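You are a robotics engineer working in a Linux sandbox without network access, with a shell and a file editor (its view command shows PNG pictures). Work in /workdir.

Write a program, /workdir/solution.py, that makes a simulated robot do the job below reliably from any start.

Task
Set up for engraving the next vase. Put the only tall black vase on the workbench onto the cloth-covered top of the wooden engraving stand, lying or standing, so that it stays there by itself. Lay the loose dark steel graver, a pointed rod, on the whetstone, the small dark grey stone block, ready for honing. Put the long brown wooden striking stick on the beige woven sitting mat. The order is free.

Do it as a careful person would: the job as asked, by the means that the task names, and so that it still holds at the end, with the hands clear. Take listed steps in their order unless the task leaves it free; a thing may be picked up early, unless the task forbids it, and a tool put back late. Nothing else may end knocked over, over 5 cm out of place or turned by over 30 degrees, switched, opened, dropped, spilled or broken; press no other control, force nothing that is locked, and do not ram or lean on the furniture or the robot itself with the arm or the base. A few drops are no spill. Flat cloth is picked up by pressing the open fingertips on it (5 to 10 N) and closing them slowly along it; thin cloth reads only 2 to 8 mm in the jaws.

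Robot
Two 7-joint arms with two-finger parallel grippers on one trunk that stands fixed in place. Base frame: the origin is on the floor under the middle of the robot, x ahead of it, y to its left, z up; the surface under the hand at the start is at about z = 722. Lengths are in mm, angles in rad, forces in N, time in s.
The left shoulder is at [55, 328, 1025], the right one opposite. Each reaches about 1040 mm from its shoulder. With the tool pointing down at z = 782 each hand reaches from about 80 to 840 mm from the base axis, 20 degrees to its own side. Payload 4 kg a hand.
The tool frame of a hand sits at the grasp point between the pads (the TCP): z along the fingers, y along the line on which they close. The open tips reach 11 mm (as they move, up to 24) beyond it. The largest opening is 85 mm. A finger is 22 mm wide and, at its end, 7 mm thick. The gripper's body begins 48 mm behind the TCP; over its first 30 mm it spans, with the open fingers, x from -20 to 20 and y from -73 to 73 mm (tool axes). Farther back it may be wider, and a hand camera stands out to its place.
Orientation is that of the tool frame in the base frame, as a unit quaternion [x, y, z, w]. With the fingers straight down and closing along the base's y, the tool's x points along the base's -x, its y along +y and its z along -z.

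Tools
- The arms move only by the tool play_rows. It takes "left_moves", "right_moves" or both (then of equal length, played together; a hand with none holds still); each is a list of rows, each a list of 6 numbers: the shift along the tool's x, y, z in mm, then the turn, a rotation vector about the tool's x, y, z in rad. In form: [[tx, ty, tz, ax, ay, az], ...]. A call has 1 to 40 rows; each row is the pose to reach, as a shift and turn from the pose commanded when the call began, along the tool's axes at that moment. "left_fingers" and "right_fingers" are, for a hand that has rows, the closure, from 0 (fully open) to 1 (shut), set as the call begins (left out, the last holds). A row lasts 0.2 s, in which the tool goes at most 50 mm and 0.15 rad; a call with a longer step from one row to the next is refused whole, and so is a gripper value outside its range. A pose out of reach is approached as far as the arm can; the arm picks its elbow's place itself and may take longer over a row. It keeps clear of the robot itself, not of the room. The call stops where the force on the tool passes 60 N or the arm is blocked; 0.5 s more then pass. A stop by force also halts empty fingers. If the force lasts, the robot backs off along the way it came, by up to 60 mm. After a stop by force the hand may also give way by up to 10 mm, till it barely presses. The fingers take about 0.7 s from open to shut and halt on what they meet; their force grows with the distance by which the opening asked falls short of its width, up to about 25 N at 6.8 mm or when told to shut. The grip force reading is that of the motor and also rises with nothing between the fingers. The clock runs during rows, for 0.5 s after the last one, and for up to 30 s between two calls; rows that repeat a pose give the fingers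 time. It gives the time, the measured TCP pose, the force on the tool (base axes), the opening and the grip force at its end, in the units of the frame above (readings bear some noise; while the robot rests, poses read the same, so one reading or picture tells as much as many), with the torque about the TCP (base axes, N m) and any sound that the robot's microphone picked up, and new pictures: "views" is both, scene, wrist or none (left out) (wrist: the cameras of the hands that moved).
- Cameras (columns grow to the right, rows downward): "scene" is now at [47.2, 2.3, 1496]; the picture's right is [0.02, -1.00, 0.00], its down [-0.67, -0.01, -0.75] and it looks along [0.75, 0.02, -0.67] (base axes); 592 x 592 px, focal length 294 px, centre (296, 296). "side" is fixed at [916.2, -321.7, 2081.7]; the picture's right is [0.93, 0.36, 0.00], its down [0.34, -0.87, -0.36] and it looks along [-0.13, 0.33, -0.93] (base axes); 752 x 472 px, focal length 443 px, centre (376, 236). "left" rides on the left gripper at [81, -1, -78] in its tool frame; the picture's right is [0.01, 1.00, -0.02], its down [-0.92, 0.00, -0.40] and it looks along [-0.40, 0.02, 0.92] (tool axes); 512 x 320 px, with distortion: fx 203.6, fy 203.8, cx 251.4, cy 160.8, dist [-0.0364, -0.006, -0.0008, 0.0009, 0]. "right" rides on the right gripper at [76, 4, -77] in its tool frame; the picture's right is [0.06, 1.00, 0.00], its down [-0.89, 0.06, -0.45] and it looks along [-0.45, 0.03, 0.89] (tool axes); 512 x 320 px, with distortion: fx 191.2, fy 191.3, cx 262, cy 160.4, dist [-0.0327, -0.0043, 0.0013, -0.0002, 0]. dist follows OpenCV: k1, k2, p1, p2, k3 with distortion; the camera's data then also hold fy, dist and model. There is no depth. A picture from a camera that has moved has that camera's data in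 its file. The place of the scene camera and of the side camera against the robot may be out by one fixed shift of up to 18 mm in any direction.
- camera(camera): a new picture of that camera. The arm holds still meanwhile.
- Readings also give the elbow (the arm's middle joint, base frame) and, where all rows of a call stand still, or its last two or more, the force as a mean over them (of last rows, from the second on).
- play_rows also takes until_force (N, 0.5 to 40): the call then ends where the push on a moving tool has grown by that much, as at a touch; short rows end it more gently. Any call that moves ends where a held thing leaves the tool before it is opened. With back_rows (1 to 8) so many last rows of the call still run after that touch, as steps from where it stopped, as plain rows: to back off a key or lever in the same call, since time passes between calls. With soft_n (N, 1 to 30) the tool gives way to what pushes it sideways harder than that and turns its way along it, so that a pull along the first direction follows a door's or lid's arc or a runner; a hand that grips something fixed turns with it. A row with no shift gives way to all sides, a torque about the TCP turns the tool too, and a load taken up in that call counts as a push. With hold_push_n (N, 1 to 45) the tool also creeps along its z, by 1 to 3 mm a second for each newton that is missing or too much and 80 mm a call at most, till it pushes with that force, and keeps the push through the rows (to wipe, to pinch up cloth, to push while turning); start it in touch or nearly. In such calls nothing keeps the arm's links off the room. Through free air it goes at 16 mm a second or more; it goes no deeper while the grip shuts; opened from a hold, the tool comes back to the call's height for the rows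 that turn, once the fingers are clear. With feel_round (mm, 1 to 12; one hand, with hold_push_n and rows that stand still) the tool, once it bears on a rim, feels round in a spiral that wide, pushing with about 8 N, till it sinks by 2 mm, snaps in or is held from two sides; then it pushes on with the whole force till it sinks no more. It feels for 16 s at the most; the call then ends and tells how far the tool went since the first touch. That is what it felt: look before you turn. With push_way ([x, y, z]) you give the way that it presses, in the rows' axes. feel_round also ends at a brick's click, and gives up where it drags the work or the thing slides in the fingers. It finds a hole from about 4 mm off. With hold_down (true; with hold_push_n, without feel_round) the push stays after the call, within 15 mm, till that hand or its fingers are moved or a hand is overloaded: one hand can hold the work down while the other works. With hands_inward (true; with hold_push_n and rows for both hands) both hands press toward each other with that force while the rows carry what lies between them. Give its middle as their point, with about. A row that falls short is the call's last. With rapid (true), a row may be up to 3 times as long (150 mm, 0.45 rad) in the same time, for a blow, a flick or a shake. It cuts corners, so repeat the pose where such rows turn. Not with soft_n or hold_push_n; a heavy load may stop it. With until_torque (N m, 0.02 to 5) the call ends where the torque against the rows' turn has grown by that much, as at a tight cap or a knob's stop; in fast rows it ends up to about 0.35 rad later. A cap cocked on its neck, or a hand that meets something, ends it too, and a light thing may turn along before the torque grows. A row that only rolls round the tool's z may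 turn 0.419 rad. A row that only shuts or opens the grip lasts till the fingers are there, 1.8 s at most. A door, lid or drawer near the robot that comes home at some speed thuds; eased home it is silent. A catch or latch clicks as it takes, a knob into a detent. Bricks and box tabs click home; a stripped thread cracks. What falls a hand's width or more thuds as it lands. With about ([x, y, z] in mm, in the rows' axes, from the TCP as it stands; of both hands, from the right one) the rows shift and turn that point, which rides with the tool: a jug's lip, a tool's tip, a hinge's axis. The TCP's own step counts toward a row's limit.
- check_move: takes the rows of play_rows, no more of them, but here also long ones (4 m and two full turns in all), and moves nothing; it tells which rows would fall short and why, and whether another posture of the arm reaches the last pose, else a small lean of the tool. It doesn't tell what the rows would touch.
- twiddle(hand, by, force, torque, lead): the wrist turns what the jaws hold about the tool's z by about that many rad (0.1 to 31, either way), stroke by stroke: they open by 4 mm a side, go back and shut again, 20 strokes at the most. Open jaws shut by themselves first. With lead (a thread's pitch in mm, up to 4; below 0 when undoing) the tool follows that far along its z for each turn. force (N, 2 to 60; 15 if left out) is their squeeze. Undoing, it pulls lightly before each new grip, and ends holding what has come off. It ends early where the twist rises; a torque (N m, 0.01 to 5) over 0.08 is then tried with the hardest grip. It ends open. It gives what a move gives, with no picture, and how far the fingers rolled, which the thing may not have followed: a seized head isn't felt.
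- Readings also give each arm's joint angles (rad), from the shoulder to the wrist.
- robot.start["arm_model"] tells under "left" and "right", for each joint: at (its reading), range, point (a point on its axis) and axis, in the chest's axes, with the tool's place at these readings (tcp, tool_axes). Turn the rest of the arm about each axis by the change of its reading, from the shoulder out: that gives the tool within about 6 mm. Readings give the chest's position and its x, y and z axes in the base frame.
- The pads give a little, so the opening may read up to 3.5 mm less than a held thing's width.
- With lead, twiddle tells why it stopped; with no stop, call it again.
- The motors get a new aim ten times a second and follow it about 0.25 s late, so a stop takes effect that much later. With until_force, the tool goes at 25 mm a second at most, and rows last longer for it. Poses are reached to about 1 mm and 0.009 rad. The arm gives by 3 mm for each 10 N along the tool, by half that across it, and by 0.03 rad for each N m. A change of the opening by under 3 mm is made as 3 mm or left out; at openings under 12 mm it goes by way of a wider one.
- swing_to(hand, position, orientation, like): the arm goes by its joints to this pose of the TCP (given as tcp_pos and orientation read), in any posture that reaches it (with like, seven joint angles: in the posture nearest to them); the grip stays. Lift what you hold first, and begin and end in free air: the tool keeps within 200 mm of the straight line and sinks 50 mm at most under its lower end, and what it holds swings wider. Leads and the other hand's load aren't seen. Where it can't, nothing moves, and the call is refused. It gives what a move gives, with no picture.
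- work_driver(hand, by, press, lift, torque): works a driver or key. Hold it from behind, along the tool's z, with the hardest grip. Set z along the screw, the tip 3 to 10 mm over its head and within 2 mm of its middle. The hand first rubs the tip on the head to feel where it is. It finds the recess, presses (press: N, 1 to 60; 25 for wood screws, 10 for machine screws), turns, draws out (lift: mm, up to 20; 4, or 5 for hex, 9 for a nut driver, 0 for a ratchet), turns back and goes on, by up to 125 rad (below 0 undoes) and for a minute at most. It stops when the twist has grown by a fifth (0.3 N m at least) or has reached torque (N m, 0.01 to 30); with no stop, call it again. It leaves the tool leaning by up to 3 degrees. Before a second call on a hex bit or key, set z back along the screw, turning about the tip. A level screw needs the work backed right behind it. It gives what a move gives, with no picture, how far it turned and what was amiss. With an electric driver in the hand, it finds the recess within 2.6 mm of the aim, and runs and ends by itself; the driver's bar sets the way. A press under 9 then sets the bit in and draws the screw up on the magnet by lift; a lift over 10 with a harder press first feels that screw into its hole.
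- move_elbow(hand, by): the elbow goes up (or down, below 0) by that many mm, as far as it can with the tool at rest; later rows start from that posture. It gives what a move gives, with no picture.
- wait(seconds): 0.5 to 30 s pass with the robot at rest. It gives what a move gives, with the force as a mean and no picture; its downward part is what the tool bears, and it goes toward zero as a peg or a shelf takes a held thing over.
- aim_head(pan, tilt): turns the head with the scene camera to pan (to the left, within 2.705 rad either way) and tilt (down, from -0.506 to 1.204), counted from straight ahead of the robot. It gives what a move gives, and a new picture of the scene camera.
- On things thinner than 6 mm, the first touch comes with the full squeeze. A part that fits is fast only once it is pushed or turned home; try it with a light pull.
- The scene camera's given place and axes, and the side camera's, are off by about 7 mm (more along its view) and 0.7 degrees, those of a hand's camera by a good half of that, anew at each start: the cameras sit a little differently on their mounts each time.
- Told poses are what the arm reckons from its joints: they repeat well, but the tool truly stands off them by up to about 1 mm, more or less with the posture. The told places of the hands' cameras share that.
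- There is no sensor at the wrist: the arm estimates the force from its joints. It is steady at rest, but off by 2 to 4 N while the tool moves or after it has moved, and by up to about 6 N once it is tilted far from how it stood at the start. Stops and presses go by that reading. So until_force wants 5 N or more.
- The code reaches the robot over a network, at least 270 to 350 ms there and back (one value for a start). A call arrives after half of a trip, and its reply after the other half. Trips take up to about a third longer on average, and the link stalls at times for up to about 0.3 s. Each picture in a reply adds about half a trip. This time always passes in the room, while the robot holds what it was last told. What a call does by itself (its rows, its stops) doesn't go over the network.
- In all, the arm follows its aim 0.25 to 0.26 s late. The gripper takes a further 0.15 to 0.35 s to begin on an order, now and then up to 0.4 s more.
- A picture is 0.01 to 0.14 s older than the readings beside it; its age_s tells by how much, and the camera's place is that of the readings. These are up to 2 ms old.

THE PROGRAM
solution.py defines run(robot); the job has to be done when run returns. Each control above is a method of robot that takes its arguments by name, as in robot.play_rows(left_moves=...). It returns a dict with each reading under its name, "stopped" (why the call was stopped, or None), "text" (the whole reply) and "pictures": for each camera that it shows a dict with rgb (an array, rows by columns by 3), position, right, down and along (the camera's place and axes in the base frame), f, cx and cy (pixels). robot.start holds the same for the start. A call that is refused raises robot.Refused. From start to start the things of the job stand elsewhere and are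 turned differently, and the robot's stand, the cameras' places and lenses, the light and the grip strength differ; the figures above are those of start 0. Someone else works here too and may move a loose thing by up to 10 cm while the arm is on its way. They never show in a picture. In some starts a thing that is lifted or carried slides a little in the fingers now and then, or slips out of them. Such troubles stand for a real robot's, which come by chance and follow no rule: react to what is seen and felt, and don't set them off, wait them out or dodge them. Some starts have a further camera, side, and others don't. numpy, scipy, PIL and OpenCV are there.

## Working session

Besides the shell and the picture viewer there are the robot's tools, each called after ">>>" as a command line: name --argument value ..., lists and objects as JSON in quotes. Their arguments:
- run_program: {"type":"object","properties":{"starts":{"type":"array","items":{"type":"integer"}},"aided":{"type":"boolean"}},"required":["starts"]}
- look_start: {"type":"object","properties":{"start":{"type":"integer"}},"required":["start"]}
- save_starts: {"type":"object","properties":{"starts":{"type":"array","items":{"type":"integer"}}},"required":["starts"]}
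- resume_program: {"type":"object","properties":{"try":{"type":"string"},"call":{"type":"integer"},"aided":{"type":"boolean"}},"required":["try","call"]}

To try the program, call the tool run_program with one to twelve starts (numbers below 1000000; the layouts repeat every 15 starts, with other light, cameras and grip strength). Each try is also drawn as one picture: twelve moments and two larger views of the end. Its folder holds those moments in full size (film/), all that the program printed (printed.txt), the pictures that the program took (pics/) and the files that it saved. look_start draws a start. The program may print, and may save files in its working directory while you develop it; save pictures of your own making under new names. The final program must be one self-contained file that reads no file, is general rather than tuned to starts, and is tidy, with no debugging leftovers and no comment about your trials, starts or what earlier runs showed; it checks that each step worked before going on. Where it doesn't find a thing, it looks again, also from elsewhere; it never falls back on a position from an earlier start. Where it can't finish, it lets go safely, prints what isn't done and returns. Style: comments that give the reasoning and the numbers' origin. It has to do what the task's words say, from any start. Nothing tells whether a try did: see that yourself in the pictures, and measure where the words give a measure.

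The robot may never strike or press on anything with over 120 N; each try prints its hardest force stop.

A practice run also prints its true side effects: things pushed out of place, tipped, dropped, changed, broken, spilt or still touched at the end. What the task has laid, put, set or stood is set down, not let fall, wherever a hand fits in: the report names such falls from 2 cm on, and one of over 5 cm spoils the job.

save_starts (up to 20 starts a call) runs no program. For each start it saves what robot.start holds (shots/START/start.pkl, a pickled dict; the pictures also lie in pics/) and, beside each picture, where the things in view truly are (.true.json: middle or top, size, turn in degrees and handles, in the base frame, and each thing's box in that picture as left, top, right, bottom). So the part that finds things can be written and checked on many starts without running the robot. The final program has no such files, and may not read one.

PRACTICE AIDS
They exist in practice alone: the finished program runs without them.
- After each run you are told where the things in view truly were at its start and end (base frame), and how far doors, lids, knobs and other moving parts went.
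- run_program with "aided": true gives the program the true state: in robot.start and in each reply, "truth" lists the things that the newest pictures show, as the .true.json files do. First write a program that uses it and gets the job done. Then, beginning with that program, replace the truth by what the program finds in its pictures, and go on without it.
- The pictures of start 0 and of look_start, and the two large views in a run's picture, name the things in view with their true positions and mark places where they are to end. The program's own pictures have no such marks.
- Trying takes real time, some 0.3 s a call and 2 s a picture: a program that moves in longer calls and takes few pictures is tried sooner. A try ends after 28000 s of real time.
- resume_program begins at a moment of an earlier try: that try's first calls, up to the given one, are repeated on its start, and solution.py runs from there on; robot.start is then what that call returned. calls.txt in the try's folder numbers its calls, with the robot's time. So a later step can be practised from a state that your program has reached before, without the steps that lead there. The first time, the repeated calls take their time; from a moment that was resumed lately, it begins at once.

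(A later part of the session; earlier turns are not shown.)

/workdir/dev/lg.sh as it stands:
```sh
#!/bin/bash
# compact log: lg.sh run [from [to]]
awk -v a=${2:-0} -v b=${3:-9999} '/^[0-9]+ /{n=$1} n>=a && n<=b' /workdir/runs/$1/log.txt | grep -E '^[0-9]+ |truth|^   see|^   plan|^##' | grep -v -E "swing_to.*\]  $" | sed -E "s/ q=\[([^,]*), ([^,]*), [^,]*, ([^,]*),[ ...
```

>>> run_program --starts '[101,102,103,104,105,106,107,108,109,110,111,112]'

```text
start 101: the program ran to its end; ended at 468 s after 211 calls; force stops 0; side effects: none; picture: runs/017_start101/film.png
truly, at the start (base frame, mm): plain vase middle [816.0, -322.0, 924.0], turned -59.0 degrees; engraving stand top [986.0, 214.0, 1059.0], turned -93.0 degrees; graver middle [372.0, 87.0, 726.0], turned 13.0 degrees; whetstone middle [638.0, -299.0, 731.0], turned -83.0 degrees; striking stick middle [1018.0, -96.0, 737.0], turned -66.0 degrees; sitting mat middle [630.0, 157.0, 722.0], its own corners [[522.0, 441.0, 723.0], [484.0, -113.0, 723.0], [745.0, -104.0, 723.0], [774.0, 408.0, 723.0]], 100% lying open; earphone case lid middle [537.0, -347.0, 737.0], turned to 28.0 degrees (shut 0.0, open 100.0); earphone case middle [530.0, -323.0, 732.0], turned -165.0 degrees; mobile phone middle [624.0, -455.0, 750.0], turned -18.0 degrees
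truly, at the end (base frame, mm): plain vase middle [884.0, 272.0, 1254.0], turned 23.0 degrees; engraving stand top [986.0, 214.0, 1059.0], turned -93.0 degrees; graver middle [637.0, -287.0, 744.0], turned 97.0 degrees; whetstone middle [638.0, -299.0, 731.0], turned -84.0 degrees; striking stick middle [614.0, 163.0, 739.0], turned 87.0 degrees; sitting mat middle [630.0, 157.0, 722.0], its own corners [[522.0, 441.0, 723.0], [483.0, -113.0, 723.0], [745.0, -104.0, 723.0], [774.0, 408.0, 723.0]], 100% lying open
truly, parts that move: earphone case lid turns from 0 (shut) to 100 (open) degrees: 28 at the start, -0 to 28 on the way, 28 at the end; earphone case lid turns from 0 (shut) to 100 (open) degrees: 28 at the start, 28 to 28 on the way, 28 at the end; earphone case lid turns from 0 (shut) to 100 (open) degrees: -0 at the start, -0 to -0 on the way, -0 at the end; dividers leg turns from 2 (shut) to 80 (open) degrees: 52 at the start, 52 to 52 on the way, 52 at the end; earphone case ring turns from 0 (shut) to 75 (open) degrees: -0 at the start, -0 to -0 on the way, -0 at the end
Vase, stick and graver are in their places.
cpu 21

start 102: the program ran to its end; ended at 387 s after 163 calls; force stops 0; side effects: none; picture: runs/017_start102/film.png
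truly, at the start (base frame, mm): plain vase middle [793.0, -652.0, 916.0], turned -60.0 degrees; engraving stand top [974.0, -119.0, 1051.0], turned -94.0 degrees; graver middle [308.0, -272.0, 718.0], turned 153.0 degrees; whetstone middle [428.0, -575.0, 723.0], turned 61.0 degrees; striking stick middle [1028.0, -405.0, 728.0], turned 50.0 degrees; sitting mat middle [617.0, -169.0, 715.0], its own corners [[514.0, 116.0, 715.0], [465.0, -437.0, 715.0], [727.0, -432.0, 715.0], [766.0, 79.0, 715.0]], 100% lying open
truly, at the end (base frame, mm): plain vase middle [887.0, -65.0, 1247.0], turned -39.0 degrees; engraving stand top [974.0, -119.0, 1051.0], turned -94.0 degrees; graver middle [422.0, -583.0, 735.0], turned -117.0 degrees; whetstone middle [428.0, -575.0, 723.0], turned 61.0 degrees; striking stick middle [598.0, -167.0, 730.0], turned -94.0 degrees; sitting mat middle [617.0, -169.0, 715.0], its own corners [[514.0, 116.0, 715.0], [465.0, -437.0, 715.0], [727.0, -432.0, 715.0], [766.0, 79.0, 715.0]], 100% lying open
truly, parts that move: earphone case lid turns from 0 (shut) to 100 (open) degrees: 28 at the start, 28 to 28 on the way, 28 at the end; earphone case lid turns from 0 (shut) to 100 (open) degrees: -0 at the start, -0 to -0 on the way, -0 at the end; earphone case lid turns from 0 (shut) to 100 (open) degrees: -0 at the start, -0 to 28 on the way, 28 at the end; dividers leg turns from 2 (shut) to 80 (open) degrees: 52 at the start, 52 to 52 on the way, 52 at the end; earphone case ring turns from 0 (shut) to 75 (open) degrees: -0 at the start, -0 to -0 on the way, -0 at the end; earphone case ring turns from 0 (shut) to 75 (open) degrees: -0 at the start, -0 to -0 on the way, -0 at the end; earphone case ring turns from 0 (shut) to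 75 (open) degrees: -0 at the start, -0 to -0 on the way, -0 at the end
Vase, stick and graver are in their places.
cpu 19

start 103: the program ran to its end; ended at 437 s after 194 calls; force stops 0; side effects: none; picture: runs/017_start103/film.png
truly, at the start (base frame, mm): plain vase middle [869.0, -178.0, 930.0], turned -50.0 degrees; engraving stand top [953.0, 379.0, 1065.0], turned -84.0 degrees; graver middle [380.0, 62.0, 732.0], turned 115.0 degrees; whetstone middle [700.0, -207.0, 736.0], turned 29.0 degrees; striking stick middle [905.0, 91.0, 744.0], turned 7.0 degrees; sitting mat middle [610.0, 267.0, 728.0], its own corners [[459.0, 530.0, 728.0], [508.0, -23.0, 728.0], [765.0, 27.0, 728.0], [713.0, 537.0, 728.0]], 100% lying open
truly, at the end (base frame, mm): plain vase middle [864.0, 420.0, 1261.0], turned -20.0 degrees; engraving stand top [953.0, 379.0, 1065.0], turned -84.0 degrees; graver middle [710.0, -201.0, 748.0], turned 28.0 degrees; whetstone middle [700.0, -207.0, 736.0], turned 29.0 degrees; striking stick middle [593.0, 255.0, 746.0], turned -84.0 degrees; sitting mat middle [610.0, 267.0, 728.0], its own corners [[459.0, 530.0, 728.0], [508.0, -23.0, 728.0], [765.0, 27.0, 728.0], [713.0, 537.0, 728.0]], 100% lying open
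truly, parts that move: earphone case lid turns from 0 (shut) to 100 (open) degrees: -0 at the start, -0 to 28 on the way, 28 at the end; earphone case lid turns from 0 (shut) to 100 (open) degrees: -0 at the start, -0 to -0 on the way, -0 at the end; earphone case lid turns from 0 (shut) to 100 (open) degrees: 28 at the start, 28 to 28 on the way, 28 at the end; dividers leg turns from 2 (shut) to 80 (open) degrees: 52 at the start, 52 to 52 on the way, 52 at the end; earphone case ring turns from 0 (shut) to 75 (open) degrees: -0 at the start, -0 to -0 on the way, -0 at the end; earphone case ring turns from 0 (shut) to 75 (open) degrees: -0 at the start, -0 to -0 on the way, -0 at the end; earphone case ring turns from 0 (shut) to 75 (open) degrees: -0 at the start, -0 to -0 on the way, -0 at the end
Vase, stick and graver are in their places.
cpu 18

start 104: the program ran to its end; ended at 586 s after 241 calls; force stops 0; side effects: none; picture: runs/017_start104/film.png
truly, at the start (base frame, mm): plain vase middle [812.0, -398.0, 929.0], turned -61.0 degrees; engraving stand top [1002.0, 132.0, 1064.0], turned -95.0 degrees; graver middle [449.0, -43.0, 732.0], turned -108.0 degrees; whetstone middle [660.0, -330.0, 736.0], turned 117.0 degrees; striking stick middle [1085.0, -165.0, 743.0], turned -76.0 degrees; sitting mat middle [644.0, 89.0, 728.0], its own corners [[547.0, 376.0, 728.0], [488.0, -177.0, 728.0], [750.0, -177.0, 728.0], [797.0, 334.0, 728.0]], 100% lying open; earphone case middle [527.0, -388.0, 738.0], turned -167.0 degrees; earphone case lid middle [533.0, -412.0, 742.0], turned to 28.0 degrees (shut 0.0, open 100.0)
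truly, at the end (base frame, mm): plain vase middle [902.0, 191.0, 1259.0], turned 15.0 degrees; engraving stand top [1002.0, 132.0, 1064.0], turned -95.0 degrees; graver middle [663.0, -339.0, 749.0], turned -63.0 degrees; whetstone middle [660.0, -330.0, 736.0], turned 117.0 degrees; striking stick middle [623.0, 91.0, 749.0], turned -95.0 degrees; sitting mat middle [644.0, 89.0, 728.0], its own corners [[546.0, 375.0, 728.0], [488.0, -176.0, 728.0], [750.0, -177.0, 728.0], [797.0, 334.0, 728.0]], 100% lying open
truly, parts that move: earphone case lid turns from 0 (shut) to 100 (open) degrees: 28 at the start, -0 to 28 on the way, 28 at the end; earphone case lid turns from 0 (shut) to 100 (open) degrees: -0 at the start, -0 to -0 on the way, -0 at the end; earphone case lid turns from 0 (shut) to 100 (open) degrees: 28 at the start, 28 to 28 on the way, 28 at the end; dividers leg turns from 2 (shut) to 80 (open) degrees: 52 at the start, 52 to 52 on the way, 52 at the end; earphone case ring turns from 0 (shut) to 75 (open) degrees: -0 at the start, -0 to -0 on the way, -0 at the end; earphone case ring turns from 0 (shut) to 75 (open) degrees: -0 at the start, -0 to -0 on the way, -0 at the end; earphone case ring turns from 0 (shut) to 75 (open) degrees: -0 at the start, -0 to -0 on the way, -0 at the end
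Setback: no arm can get at the stick.
Setback: no arm can get at the stick.
Setback: no arm can get at the stick.
Setback: no arm can get at the stick.
Vase, stick and graver are in their places.
cpu 45

start 105: the program ran to its end; ended at 552 s after 234 calls; force stops 0; side effects: none; picture: runs/017_start105/film.png
truly, at the start (base frame, mm): plain vase middle [804.0, -320.0, 925.0], turned -57.0 degrees; engraving stand top [958.0, 222.0, 1060.0], turned -91.0 degrees; graver middle [397.0, 79.0, 728.0], turned -30.0 degrees; whetstone middle [632.0, -315.0, 732.0], turned -45.0 degrees; striking stick middle [1013.0, -28.0, 740.0], turned 148.0 degrees; sitting mat middle [604.0, 154.0, 724.0], its own corners [[487.0, 434.0, 724.0], [466.0, -121.0, 724.0], [727.0, -103.0, 724.0], [740.0, 409.0, 724.0]], 100% lying open; earphone case lid middle [528.0, -356.0, 741.0], turned to 27.9 degrees (shut 0.0, open 100.0); earphone case middle [519.0, -328.0, 735.0], turned -163.0 degrees
truly, at the end (base frame, mm): plain vase middle [868.0, 274.0, 1257.0], turned -4.0 degrees; engraving stand top [958.0, 222.0, 1060.0], turned -91.0 degrees; graver middle [641.0, -325.0, 745.0], turned -46.0 degrees; whetstone middle [632.0, -315.0, 732.0], turned -45.0 degrees; striking stick middle [581.0, 154.0, 742.0], turned -92.0 degrees; sitting mat middle [604.0, 155.0, 724.0], its own corners [[487.0, 434.0, 724.0], [466.0, -120.0, 724.0], [727.0, -103.0, 724.0], [740.0, 409.0, 724.0]], 100% lying open
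truly, parts that move: earphone case lid turns from 0 (shut) to 100 (open) degrees: 27.9 at the start, -0 to 27.9 on the way, 27.9 at the end; earphone case lid turns from 0 (shut) to 100 (open) degrees: 27.9 at the start, 27.9 to 27.9 on the way, 27.9 at the end; earphone case lid turns from 0 (shut) to 100 (open) degrees: -0 at the start, -0 to -0 on the way, -0 at the end; dividers leg turns from 2 (shut) to 80 (open) degrees: 52 at the start, 52 to 52 on the way, 52 at the end; earphone case ring turns from 0 (shut) to 75 (open) degrees: -0.2 at the start, -0.2 to -0.2 on the way, -0.2 at the end; earphone case ring turns from 0 (shut) to 75 (open) degrees: -0.1 at the start, -0.1 to -0.1 on the way, -0.1 at the end; earphone case ring turns from 0 (shut) to 75 (open) degrees: -0.2 at the start, -0.2 to -0.1 on the way, -0.2 at the end
Vase, stick and graver are in their places.
cpu 26

start 106: the program ran to its end; ended at 572 s after 252 calls; force stops 0; side effects: none; picture: runs/017_start106/film.png
truly, at the start (base frame, mm): plain vase middle [827.0, -388.0, 931.0], turned -59.0 degrees; engraving stand top [996.0, 149.0, 1066.0], turned -93.0 degrees; graver middle [506.0, -191.0, 734.0], turned -7.0 degrees; whetstone middle [690.0, -398.0, 739.0], turned 77.0 degrees; striking stick middle [964.0, -125.0, 743.0], turned 131.0 degrees; sitting mat middle [641.0, 92.0, 730.0], its own corners [[532.0, 375.0, 730.0], [495.0, -179.0, 730.0], [757.0, -169.0, 730.0], [784.0, 342.0, 730.0]], 100% lying open; earphone case middle [542.0, -388.0, 741.0], turned -165.0 degrees; earphone case lid middle [550.0, -416.0, 747.0], turned to 27.9 degrees (shut 0.0, open 100.0); earphone case lid middle [643.0, -249.0, 741.0], turned to -0.0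 degrees (shut 0.0, open 100.0); earphone case middle [626.0, -228.0, 740.0], turned -143.0 degrees; mobile phone middle [636.0, -521.0, 758.0], turned -18.0 degrees
truly, at the end (base frame, mm): plain vase middle [902.0, 203.0, 1262.0], turned 18.0 degrees; engraving stand top [996.0, 149.0, 1066.0], turned -93.0 degrees; graver middle [693.0, -385.0, 752.0], turned 78.0 degrees; whetstone middle [690.0, -398.0, 739.0], turned 77.0 degrees; striking stick middle [615.0, 90.0, 745.0], turned -91.0 degrees; sitting mat middle [641.0, 92.0, 730.0], its own corners [[532.0, 374.0, 730.0], [495.0, -180.0, 730.0], [757.0, -169.0, 730.0], [784.0, 342.0, 730.0]], 100% lying open
truly, parts that move: earphone case lid turns from 0 (shut) to 100 (open) degrees: 27.9 at the start, 27.9 to 27.9 on the way, 27.9 at the end; earphone case lid turns from 0 (shut) to 100 (open) degrees: -0 at the start, -0 to -0 on the way, -0 at the end; earphone case lid turns from 0 (shut) to 100 (open) degrees: 27.9 at the start, -0 to 27.9 on the way, 27.9 at the end; dividers leg turns from 2 (shut) to 80 (open) degrees: 52 at the start, 52 to 52 on the way, 52 at the end; earphone case ring turns from 0 (shut) to 75 (open) degrees: -0.2 at the start, -0.2 to -0.2 on the way, -0.2 at the end; earphone case ring turns from 0 (shut) to 75 (open) degrees: -0.1 at the start, -0.1 to -0.1 on the way, -0.1 at the end; earphone case ring turns from 0 (shut) to 75 (open) degrees: -0.2 at the start, -0.2 to -0.1 on the way, -0.2 at the end; earphone case lid turns from 0 (shut) to 100 (open) degrees: 27.9 at the start, 27.9 to 27.9 on the way, 27.9 at the end
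Setback: nothing was felt under the thing.
Vase, stick and graver are in their places.
cpu 22

start 107: the program ran to its end; ended at 511 s after 222 calls; force stops 0; side effects: none; picture: runs/017_start107/film.png
truly, at the start (base frame, mm): plain vase middle [790.0, -289.0, 916.0], turned -57.0 degrees; engraving stand top [944.0, 253.0, 1051.0], turned -91.0 degrees; graver middle [284.0, 23.0, 719.0], turned 100.0 degrees; whetstone middle [431.0, -316.0, 724.0], turned -87.0 degrees; striking stick middle [1032.0, -83.0, 730.0], turned 154.0 degrees; sitting mat middle [590.0, 185.0, 715.0], its own corners [[474.0, 465.0, 715.0], [452.0, -90.0, 715.0], [714.0, -72.0, 715.0], [727.0, 440.0, 715.0]], 100% lying open; earphone case lid middle [513.0, -323.0, 730.0], turned to 28.0 degrees (shut 0.0, open 100.0); earphone case middle [505.0, -298.0, 725.0], turned -163.0 degrees
truly, at the end (base frame, mm): plain vase middle [849.0, 303.0, 1247.0], turned -3.0 degrees; engraving stand top [944.0, 253.0, 1051.0], turned -91.0 degrees; graver middle [433.0, -304.0, 737.0], turned 91.0 degrees; whetstone middle [431.0, -316.0, 724.0], turned -87.0 degrees; striking stick middle [566.0, 183.0, 732.0], turned -90.0 degrees; sitting mat middle [590.0, 185.0, 715.0], its own corners [[474.0, 465.0, 715.0], [452.0, -90.0, 715.0], [714.0, -72.0, 715.0], [727.0, 440.0, 715.0]], 100% lying open
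truly, parts that move: earphone case lid turns from 0 (shut) to 100 (open) degrees: 28 at the start, -0 to 28 on the way, 28 at the end; earphone case lid turns from 0 (shut) to 100 (open) degrees: -0 at the start, -0 to -0 on the way, -0 at the end; earphone case lid turns from 0 (shut) to 100 (open) degrees: 28 at the start, 28 to 28 on the way, 28 at the end; dividers leg turns from 2 (shut) to 80 (open) degrees: 52 at the start, 52 to 52 on the way, 52 at the end; earphone case ring turns from 0 (shut) to 75 (open) degrees: -0 at the start, -0 to -0 on the way, -0 at the end; earphone case ring turns from 0 (shut) to 75 (open) degrees: -0 at the start, -0 to -0 on the way, -0 at the end; earphone case ring turns from 0 (shut) to 75 (open) degrees: -0 at the start, -0 to -0 on the way, -0 at the end
Vase, stick and graver are in their places.
cpu 26

start 108: the program ran to its end; ended at 437 s after 193 calls; force stops 0; side effects: none; picture: runs/017_start108/film.png
truly, at the start (base frame, mm): plain vase middle [823.0, -329.0, 930.0], turned -57.0 degrees; engraving stand top [975.0, 212.0, 1065.0], turned -91.0 degrees; graver middle [374.0, 58.0, 733.0], turned -133.0 degrees; whetstone middle [665.0, -273.0, 738.0], turned -147.0 degrees; striking stick middle [1010.0, -87.0, 744.0], turned -128.0 degrees; sitting mat middle [622.0, 144.0, 729.0], its own corners [[504.0, 424.0, 729.0], [484.0, -131.0, 729.0], [746.0, -113.0, 729.0], [758.0, 399.0, 729.0]], 100% lying open; earphone case lid middle [546.0, -365.0, 745.0], turned to 28.0 degrees (shut 0.0, open 100.0); earphone case middle [538.0, -339.0, 739.0], turned -163.0 degrees
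truly, at the end (base frame, mm): plain vase middle [892.0, 265.0, 1262.0], turned 22.0 degrees; engraving stand top [975.0, 212.0, 1065.0], turned -91.0 degrees; graver middle [658.0, -278.0, 751.0], turned -147.0 degrees; whetstone middle [666.0, -272.0, 738.0], turned -148.0 degrees; striking stick middle [610.0, 146.0, 747.0], turned -98.0 degrees; sitting mat middle [622.0, 144.0, 729.0], its own corners [[504.0, 423.0, 729.0], [484.0, -131.0, 729.0], [746.0, -113.0, 729.0], [758.0, 399.0, 729.0]], 100% lying open
truly, parts that move: earphone case lid turns from 0 (shut) to 100 (open) degrees: 28 at the start, -0 to 28 on the way, 28 at the end; dividers leg turns from 2 (shut) to 80 (open) degrees: 52 at the start, 52 to 52 on the way, 52 at the end; earphone case lid turns from 0 (shut) to 100 (open) degrees: 28 at the start, 28 to 28 on the way, 28 at the end; earphone case lid turns from 0 (shut) to 100 (open) degrees: -0 at the start, -0 to -0 on the way, -0 at the end; earphone case ring turns from 0 (shut) to 75 (open) degrees: -0 at the start, -0 to -0 on the way, -0 at the end
Vase, stick and graver are in their places.
cpu 17

start 109: the program ran to its end; ended at 460 s after 207 calls; force stops 0; side effects: none; picture: runs/017_start109/film.png
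truly, at the start (base frame, mm): plain vase middle [819.0, -340.0, 913.0], turned -57.0 degrees; engraving stand top [968.0, 203.0, 1048.0], turned -91.0 degrees; graver middle [405.0, -111.0, 716.0], turned -45.0 degrees; whetstone middle [659.0, -364.0, 721.0], turned 17.0 degrees; striking stick middle [1120.0, -55.0, 726.0], turned 46.0 degrees; sitting mat middle [614.0, 132.0, 712.0], its own corners [[495.0, 410.0, 712.0], [479.0, -145.0, 712.0], [740.0, -124.0, 712.0], [748.0, 388.0, 712.0]], 100% lying open; earphone case lid middle [543.0, -379.0, 728.0], turned to 28.0 degrees (shut 0.0, open 100.0); earphone case middle [534.0, -351.0, 723.0], turned -163.0 degrees
truly, at the end (base frame, mm): plain vase middle [883.0, 254.0, 1245.0], turned 17.0 degrees; engraving stand top [968.0, 203.0, 1048.0], turned -91.0 degrees; graver middle [670.0, -361.0, 733.0], turned 17.0 degrees; whetstone middle [660.0, -364.0, 720.0], turned 17.0 degrees; striking stick middle [592.0, 132.0, 728.0], turned 90.0 degrees; sitting mat middle [614.0, 132.0, 712.0], its own corners [[495.0, 410.0, 712.0], [479.0, -145.0, 712.0], [740.0, -124.0, 712.0], [748.0, 388.0, 712.0]], 100% lying open
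truly, parts that move: earphone case lid turns from 0 (shut) to 100 (open) degrees: 28 at the start, -0 to 28 on the way, 28 at the end; earphone case lid turns from 0 (shut) to 100 (open) degrees: -0 at the start, -0 to -0 on the way, -0 at the end; earphone case lid turns from 0 (shut) to 100 (open) degrees: 28 at the start, 28 to 28 on the way, 28 at the end; dividers leg turns from 2 (shut) to 80 (open) degrees: 52 at the start, 52 to 52 on the way, 52 at the end; earphone case ring turns from 0 (shut) to 75 (open) degrees: -0.1 at the start, -0.1 to -0.1 on the way, -0.1 at the end
Vase, stick and graver are in their places.
cpu 19

start 110: the program ran to its end; ended at 431 s after 186 calls; force stops 0; side effects: none; picture: runs/017_start110/film.png
truly, at the start (base frame, mm): plain vase middle [825.0, -655.0, 926.0], turned -58.0 degrees; engraving stand top [989.0, -117.0, 1061.0], turned -92.0 degrees; graver middle [467.0, -517.0, 729.0], turned -91.0 degrees; whetstone middle [706.0, -617.0, 733.0], turned -85.0 degrees; striking stick middle [1023.0, -443.0, 740.0], turned -21.0 degrees; sitting mat middle [634.0, -177.0, 725.0], its own corners [[523.0, 105.0, 725.0], [491.0, -450.0, 725.0], [753.0, -437.0, 725.0], [776.0, 75.0, 725.0]], 100% lying open
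truly, at the end (base frame, mm): plain vase middle [891.0, -169.0, 1258.0], turned -16.0 degrees; engraving stand top [989.0, -117.0, 1061.0], turned -92.0 degrees; graver middle [707.0, -628.0, 745.0], turned -87.0 degrees; whetstone middle [706.0, -616.0, 733.0], turned -84.0 degrees; striking stick middle [617.0, -178.0, 742.0], turned -92.0 degrees; sitting mat middle [634.0, -175.0, 725.0], its own corners [[524.0, 106.0, 725.0], [491.0, -447.0, 725.0], [752.0, -435.0, 725.0], [776.0, 76.0, 725.0]], 100% lying open
truly, parts that move: earphone case lid turns from 0 (shut) to 100 (open) degrees: 27.9 at the start, 27.9 to 27.9 on the way, 27.9 at the end; earphone case lid turns from 0 (shut) to 100 (open) degrees: -0 at the start, -0 to -0 on the way, -0 at the end; earphone case lid turns from 0 (shut) to 100 (open) degrees: -0 at the start, -0 to 27.9 on the way, 27.9 at the end; dividers leg turns from 2 (shut) to 80 (open) degrees: 52 at the start, 52 to 52 on the way, 52 at the end; earphone case ring turns from 0 (shut) to 75 (open) degrees: -0.1 at the start, -0.1 to -0.1 on the way, -0.1 at the end; earphone case ring turns from 0 (shut) to 75 (open) degrees: -0.2 at the start, -0.2 to -0.2 on the way, -0.2 at the end; earphone case ring turns from 0 (shut) to 75 (open) degrees: -0.2 at the start, -0.2 to -0.1 on the way, -0.2 at the end
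Setback: the right arm stopped: stopped in row 2 (right hand): the held thing left the tool; the commanded pose is now the measured one.
Setback: the right arm stopped: stopped in row 1 (right hand): the held thing left the tool; the commanded pose is now the measured one.
Vase, stick and graver are in their places.
cpu 20

start 111: the program ran to its end; ended at 506 s after 218 calls; force stops 0; side effects: none; picture: runs/017_start111/film.png
truly, at the start (base frame, mm): plain vase middle [884.0, -242.0, 915.0], turned -51.0 degrees; engraving stand top [981.0, 312.0, 1050.0], turned -85.0 degrees; graver middle [493.0, -146.0, 717.0], turned 72.0 degrees; whetstone middle [717.0, -237.0, 722.0], turned 78.0 degrees; striking stick middle [1117.0, 19.0, 729.0], turned 18.0 degrees; sitting mat middle [636.0, 208.0, 713.0], its own corners [[491.0, 474.0, 714.0], [528.0, -80.0, 714.0], [786.0, -35.0, 714.0], [746.0, 476.0, 714.0]], 100% lying open
truly, at the end (base frame, mm): plain vase middle [888.0, 358.0, 1246.0], turned -1.0 degrees; engraving stand top [981.0, 312.0, 1050.0], turned -85.0 degrees; graver middle [719.0, -225.0, 734.0], turned 78.0 degrees; whetstone middle [717.0, -236.0, 722.0], turned 78.0 degrees; striking stick middle [617.0, 210.0, 731.0], turned 95.0 degrees; sitting mat middle [636.0, 208.0, 713.0], its own corners [[491.0, 474.0, 714.0], [527.0, -80.0, 714.0], [786.0, -35.0, 714.0], [746.0, 475.0, 714.0]], 100% lying open
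truly, parts that move: earphone case lid turns from 0 (shut) to 100 (open) degrees: 28 at the start, 28 to 28 on the way, 28 at the end; earphone case lid turns from 0 (shut) to 100 (open) degrees: -0 at the start, -0 to -0 on the way, -0 at the end; earphone case lid turns from 0 (shut) to 100 (open) degrees: -0 at the start, -0 to 28 on the way, 28 at the end; dividers leg turns from 2 (shut) to 80 (open) degrees: 52 at the start, 52 to 52 on the way, 52 at the end; earphone case ring turns from 0 (shut) to 75 (open) degrees: -0 at the start, -0 to -0 on the way, -0 at the end
Vase, stick and graver are in their places.
cpu 22

start 112: the program ran to its end; ended at 443 s after 196 calls; force stops 0; side effects: none; picture: runs/017_start112/film.png
truly, at the start (base frame, mm): plain vase middle [900.0, -226.0, 930.0], turned -50.0 degrees; engraving stand top [986.0, 331.0, 1065.0], turned -84.0 degrees; graver middle [386.0, 61.0, 732.0], turned -126.0 degrees; whetstone middle [707.0, -248.0, 737.0], turned 6.0 degrees; striking stick middle [977.0, -16.0, 744.0], turned 42.0 degrees; sitting mat middle [643.0, 220.0, 729.0], its own corners [[493.0, 483.0, 729.0], [540.0, -70.0, 729.0], [797.0, -20.0, 729.0], [747.0, 490.0, 729.0]], 100% lying open
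truly, at the end (base frame, mm): plain vase middle [895.0, 375.0, 1262.0], turned 3.0 degrees; engraving stand top [986.0, 331.0, 1065.0], turned -84.0 degrees; graver middle [697.0, -250.0, 751.0], turned -174.0 degrees; whetstone middle [707.0, -248.0, 737.0], turned 6.0 degrees; striking stick middle [627.0, 217.0, 746.0], turned 91.0 degrees; sitting mat middle [643.0, 220.0, 729.0], its own corners [[493.0, 483.0, 729.0], [540.0, -70.0, 729.0], [797.0, -20.0, 729.0], [747.0, 489.0, 729.0]], 100% lying open
truly, parts that move: earphone case lid turns from 0 (shut) to 100 (open) degrees: -0 at the start, -0 to 28 on the way, 28 at the end; dividers leg turns from 2 (shut) to 80 (open) degrees: 52 at the start, 52 to 52 on the way, 52 at the end; earphone case lid turns from 0 (shut) to 100 (open) degrees: 28 at the start, 28 to 28 on the way, 28 at the end; earphone case lid turns from 0 (shut) to 100 (open) degrees: -0 at the start, -0 to -0 on the way, -0 at the end; earphone case ring turns from 0 (shut) to 75 (open) degrees: -0 at the start, -0 to -0 on the way, -0 at the end; earphone case ring turns from 0 (shut) to 75 (open) degrees: -0 at the start, -0 to -0 on the way, -0 at the end; earphone case ring turns from 0 (shut) to 75 (open) degrees: -0 at the start, -0 to -0 on the way, -0 at the end
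Vase, stick and graver are in their places.
cpu 18
```

```bash
cd /workdir; cp solution.py dev/sol_017.py; echo == 110; dev/lg.sh 017_start110 | grep -v -E "wait|cam " | grep -B7 -A9 "Setback" | cut -c1-150; echo == 106;  dev/lg.sh 017_start106 | grep -v -E "wait|cam " | grep -B11 -A8 "Setback" | cut -c1-150; echo == 104; dev/lg.sh 017_start104 | grep -E "stick|hold_push" | cut -c1-150
```

```text
== 110
   plan stick ('right' 'carry' [4.0 5.0 43.0])
80 t=197.3 right {uf8} p=[1032.7 -447.0 759.3] F=[-0.8 2.7 3.8] w=74.9 el=0.267  
   see #15 right stick 10 p=[1022 -443 724] yaw=159 k=1.00 s=0.74/0.25
   see #15 right stick 150 p=[1021 -442 724] yaw=159 k=1.00 s=0.74/0.89
83 t=201.7 right f1.0 p=[1032.8 -447.2 759.0] F=[-0.6 2.2 4.4] w=45.2 el=0.253  
84 t=205.1 right p=[1016.0 -444.9 760.2] F=[2.3 2.8 -2.1] w=44.9 el=0.422  
86 t=209.3 right p=[1016.9 -450.0 777.7] F=[-0.8 3.0 2.0] w=0.0 el=0.421 stopped in row 2 (right hand): the held thing left the tool; the commanded po
## Setback: the right arm stopped: stopped in row 2 (right hand): the held thing left the tool; the commanded pose is now the measured one.
88 t=212.0 right p=[1017.1 -449.9 778.1] F=[-0.3 2.3 1.9] w=0.0 el=0.419 stopped in row 1 (right hand): the held thing left the tool; the commanded po
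## Setback: the right arm stopped: stopped in row 1 (right hand): the held thing left the tool; the commanded pose is now the measured one.
   see #16 scene mat all p=[632 -176 724] yaw=-2 k=1.00 s=0.85/0.55
   see #16 scene stick all p=[1009 -415 724] yaw=162 k=1.00 s=0.91/0.55
94 t=228.6 right f0.0 p=[820.5 -398.4 879.9] F=[-0.1 0.6 1.3] w=85.1 el=1.508  
   see #17 right stick 150 p=[1012 -418 724] yaw=161 k=1.00 s=0.89/0.42
   plan stick ('right' 'carry' [1.0 4.0 44.0])
99 t=237.2 right f0.11 p=[982.6 -411.7 838.6] F=[1.0 0.3 2.2] w=75.2 el=0.789  
   see #18 right stick 150 p=[1014 -420 724] yaw=161 k=1.00 s=0.81/0.42
   plan stick ('right' 'carry' [2.0 5.0 44.0])
102 t=248.2 right {uf8} p=[1027.0 -424.0 757.3] F=[1.6 1.6 0.3] w=75.2 el=0.262  
== 106
   see #15 left vase 150 p=[681 -95 729] yaw=0 k=1.00 s=0.67/0.82
85 t=185.5 left {uf8} p=[676.6 -92.5 1078.9] F=[-0.2 2.6 -2.9] w=84.6 el=1.881  
86 t=188.1 left f1.0 p=[676.4 -92.3 1079.3] F=[-0.4 2.7 -2.8] w=44.1 el=1.883  
87 t=189.3 left p=[676.4 -92.2 1082.3] F=[-1.3 1.4 -10.5] w=44.1 el=1.881  
89 t=193.2 left p=[676.7 -95.8 1095.9] F=[0.4 2.9 -9.6] w=44.1 el=1.868  
90 t=198.0 left p=[677.0 -93.8 1470.8] F=[-0.2 2.2 -11.4] w=42.9 el=1.126  
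91 t=204.0 left p=[886.0 204.9 1471.0] F=[-0.9 0.8 -11.0] w=42.9 el=0.838  
92 t=205.3 left p=[886.5 204.3 1450.6] F=[-0.4 2.4 -10.2] w=42.9 el=0.918  
   see #16 scene stand 10 p=[974 150 729] yaw=-3 k=1.00 s=0.78/-inf
   see #16 scene stand 150 p=[974 150 729] yaw=-3 k=1.00 s=0.78/0.93
94 t=210.2 left {uf9} p=[884.3 204.3 1405.1] F=[-0.2 1.3 -3.9] w=42.9 el=1.089  
## Setback: nothing was felt under the thing.
96 t=214.1 left p=[887.5 205.3 1464.8] F=[0.8 2.4 -10.5] w=42.9 el=0.857  
98 t=217.1 left p=[886.4 204.1 1471.0] F=[-0.7 2.8 -10.7] w=42.9 el=0.838  
99 t=224.2 left p=[676.3 -93.3 1471.0] F=[-0.2 2.5 -10.2] w=42.9 el=1.124  
100 t=232.2 left p=[675.5 -95.5 1095.2] F=[0.1 2.7 -8.7] w=42.9 el=1.871  
101 t=233.4 left p=[677.1 -91.8 1084.5] F=[0.1 1.6 -7.6] w=42.9 el=1.88  
102 t=235.3 left {uf8} p=[676.6 -92.5 1076.3] F=[0.4 3.6 -5.6] w=42.9 el=1.885 TOUCH r4
103 t=237.9 left f0.41 p=[676.6 -92.4 1075.3] F=[-0.2 3.1 -1.0] w=49.9 el=1.885  
104 t=239.5 left f0.0 p=[676.6 -92.4 1075.1] F=[-0.2 2.7 -1.3] w=85.0 el=1.885  
== 104
   see #18 scene stick all p=[1075 -163 727] yaw=103 k=0.99 s=0.82/0.55
   see #19 right stick 150 p=[1092 -169 727] yaw=104 k=0.99 s=0.79/0.42
   plan stick None
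## Setback: no arm can get at the stick.
   see #20 scene stick all p=[1074 -164 727] yaw=103 k=0.99 s=0.83/0.55
   see #21 right stick 150 p=[1092 -169 727] yaw=104 k=0.99 s=0.79/0.42
   plan stick None
## Setback: no arm can get at the stick.
   see #22 scene stick all p=[1075 -163 727] yaw=103 k=0.99 s=0.81/0.55
   see #23 right stick 150 p=[1092 -169 727] yaw=104 k=0.99 s=0.79/0.42
   plan stick None
## Setback: no arm can get at the stick.
   see #24 scene stick all p=[1075 -164 727] yaw=103 k=0.99 s=0.82/0.55
   see #25 right stick 150 p=[1092 -169 727] yaw=104 k=0.99 s=0.79/0.42
   plan stick None
## Setback: no arm can get at the stick.
   see #26 scene stick all p=[1075 -163 727] yaw=103 k=0.99 s=0.82/0.55
   see #27 right stick 150 p=[1092 -170 727] yaw=104 k=0.99 s=0.79/0.42
   plan stick ('right' 'rake' [80.0 29.0 46.0])
   see #28 right stick 150 p=[1090 -170 727] yaw=104 k=1.00 s=0.69/0.42
   plan stick ('right' 'rake' [51.0 29.0 46.0])
   see #29 right stick 10 p=[1087 -164 727] yaw=104 k=1.03 s=0.65/0.25
   see #29 right stick 150 p=[1087 -164 727] yaw=104 k=1.03 s=0.65/0.80
146 t=358.4 right {'hold_push_n': 10} p=[1001.7 -138.1 754.8] F=[10.7 1.0 8.5] w=0.0 el=0.719  
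   see #30 right stick 150 p=[1063 -178 727] yaw=83 k=0.98 edge s=0.74/0.42
   plan stick ('right' 'rake' [-115.0 -10.0 64.0])
   see #31 right stick 150 p=[1063 -157 727] yaw=83 k=0.98 edge s=0.79/0.42
   plan stick ('right' 'rake' [-115.0 -10.0 64.0])
   see #32 right stick 10 p=[1063 -144 727] yaw=83 k=0.99 edge s=0.77/0.25
   see #32 right stick 150 p=[1064 -131 727] yaw=83 k=0.99 edge s=0.78/0.92
161 t=401.2 right {'hold_push_n': 10} p=[863.1 -281.8 778.2] F=[9.0 0.2 10.0] w=0.0 el=1.508  
   see #33 right stick 150 p=[957 -212 727] yaw=19 k=1.00 edge s=0.82/0.42
   plan stick ('right' 'carry' [-14.0 -0.0 33.0])
   see #34 right stick 150 p=[948 -214 727] yaw=20 k=1.05 edge s=0.83/0.42
   plan stick ('right' 'carry' [-14.0 0.0 31.0])
   see #35 right stick 10 p=[950 -214 727] yaw=20 k=1.04 edge s=0.83/0.25
   see #35 right stick 150 p=[950 -214 727] yaw=20 k=1.04 edge s=0.83/0.98
   see #36 scene stick all p=[628 89 727] yaw=86 k=0.99 s=0.83/0.55
   see #47 scene stick all p=[628 89 727] yaw=86 k=0.99 s=0.83/0.55
## Vase stick and graver are in their places.
```

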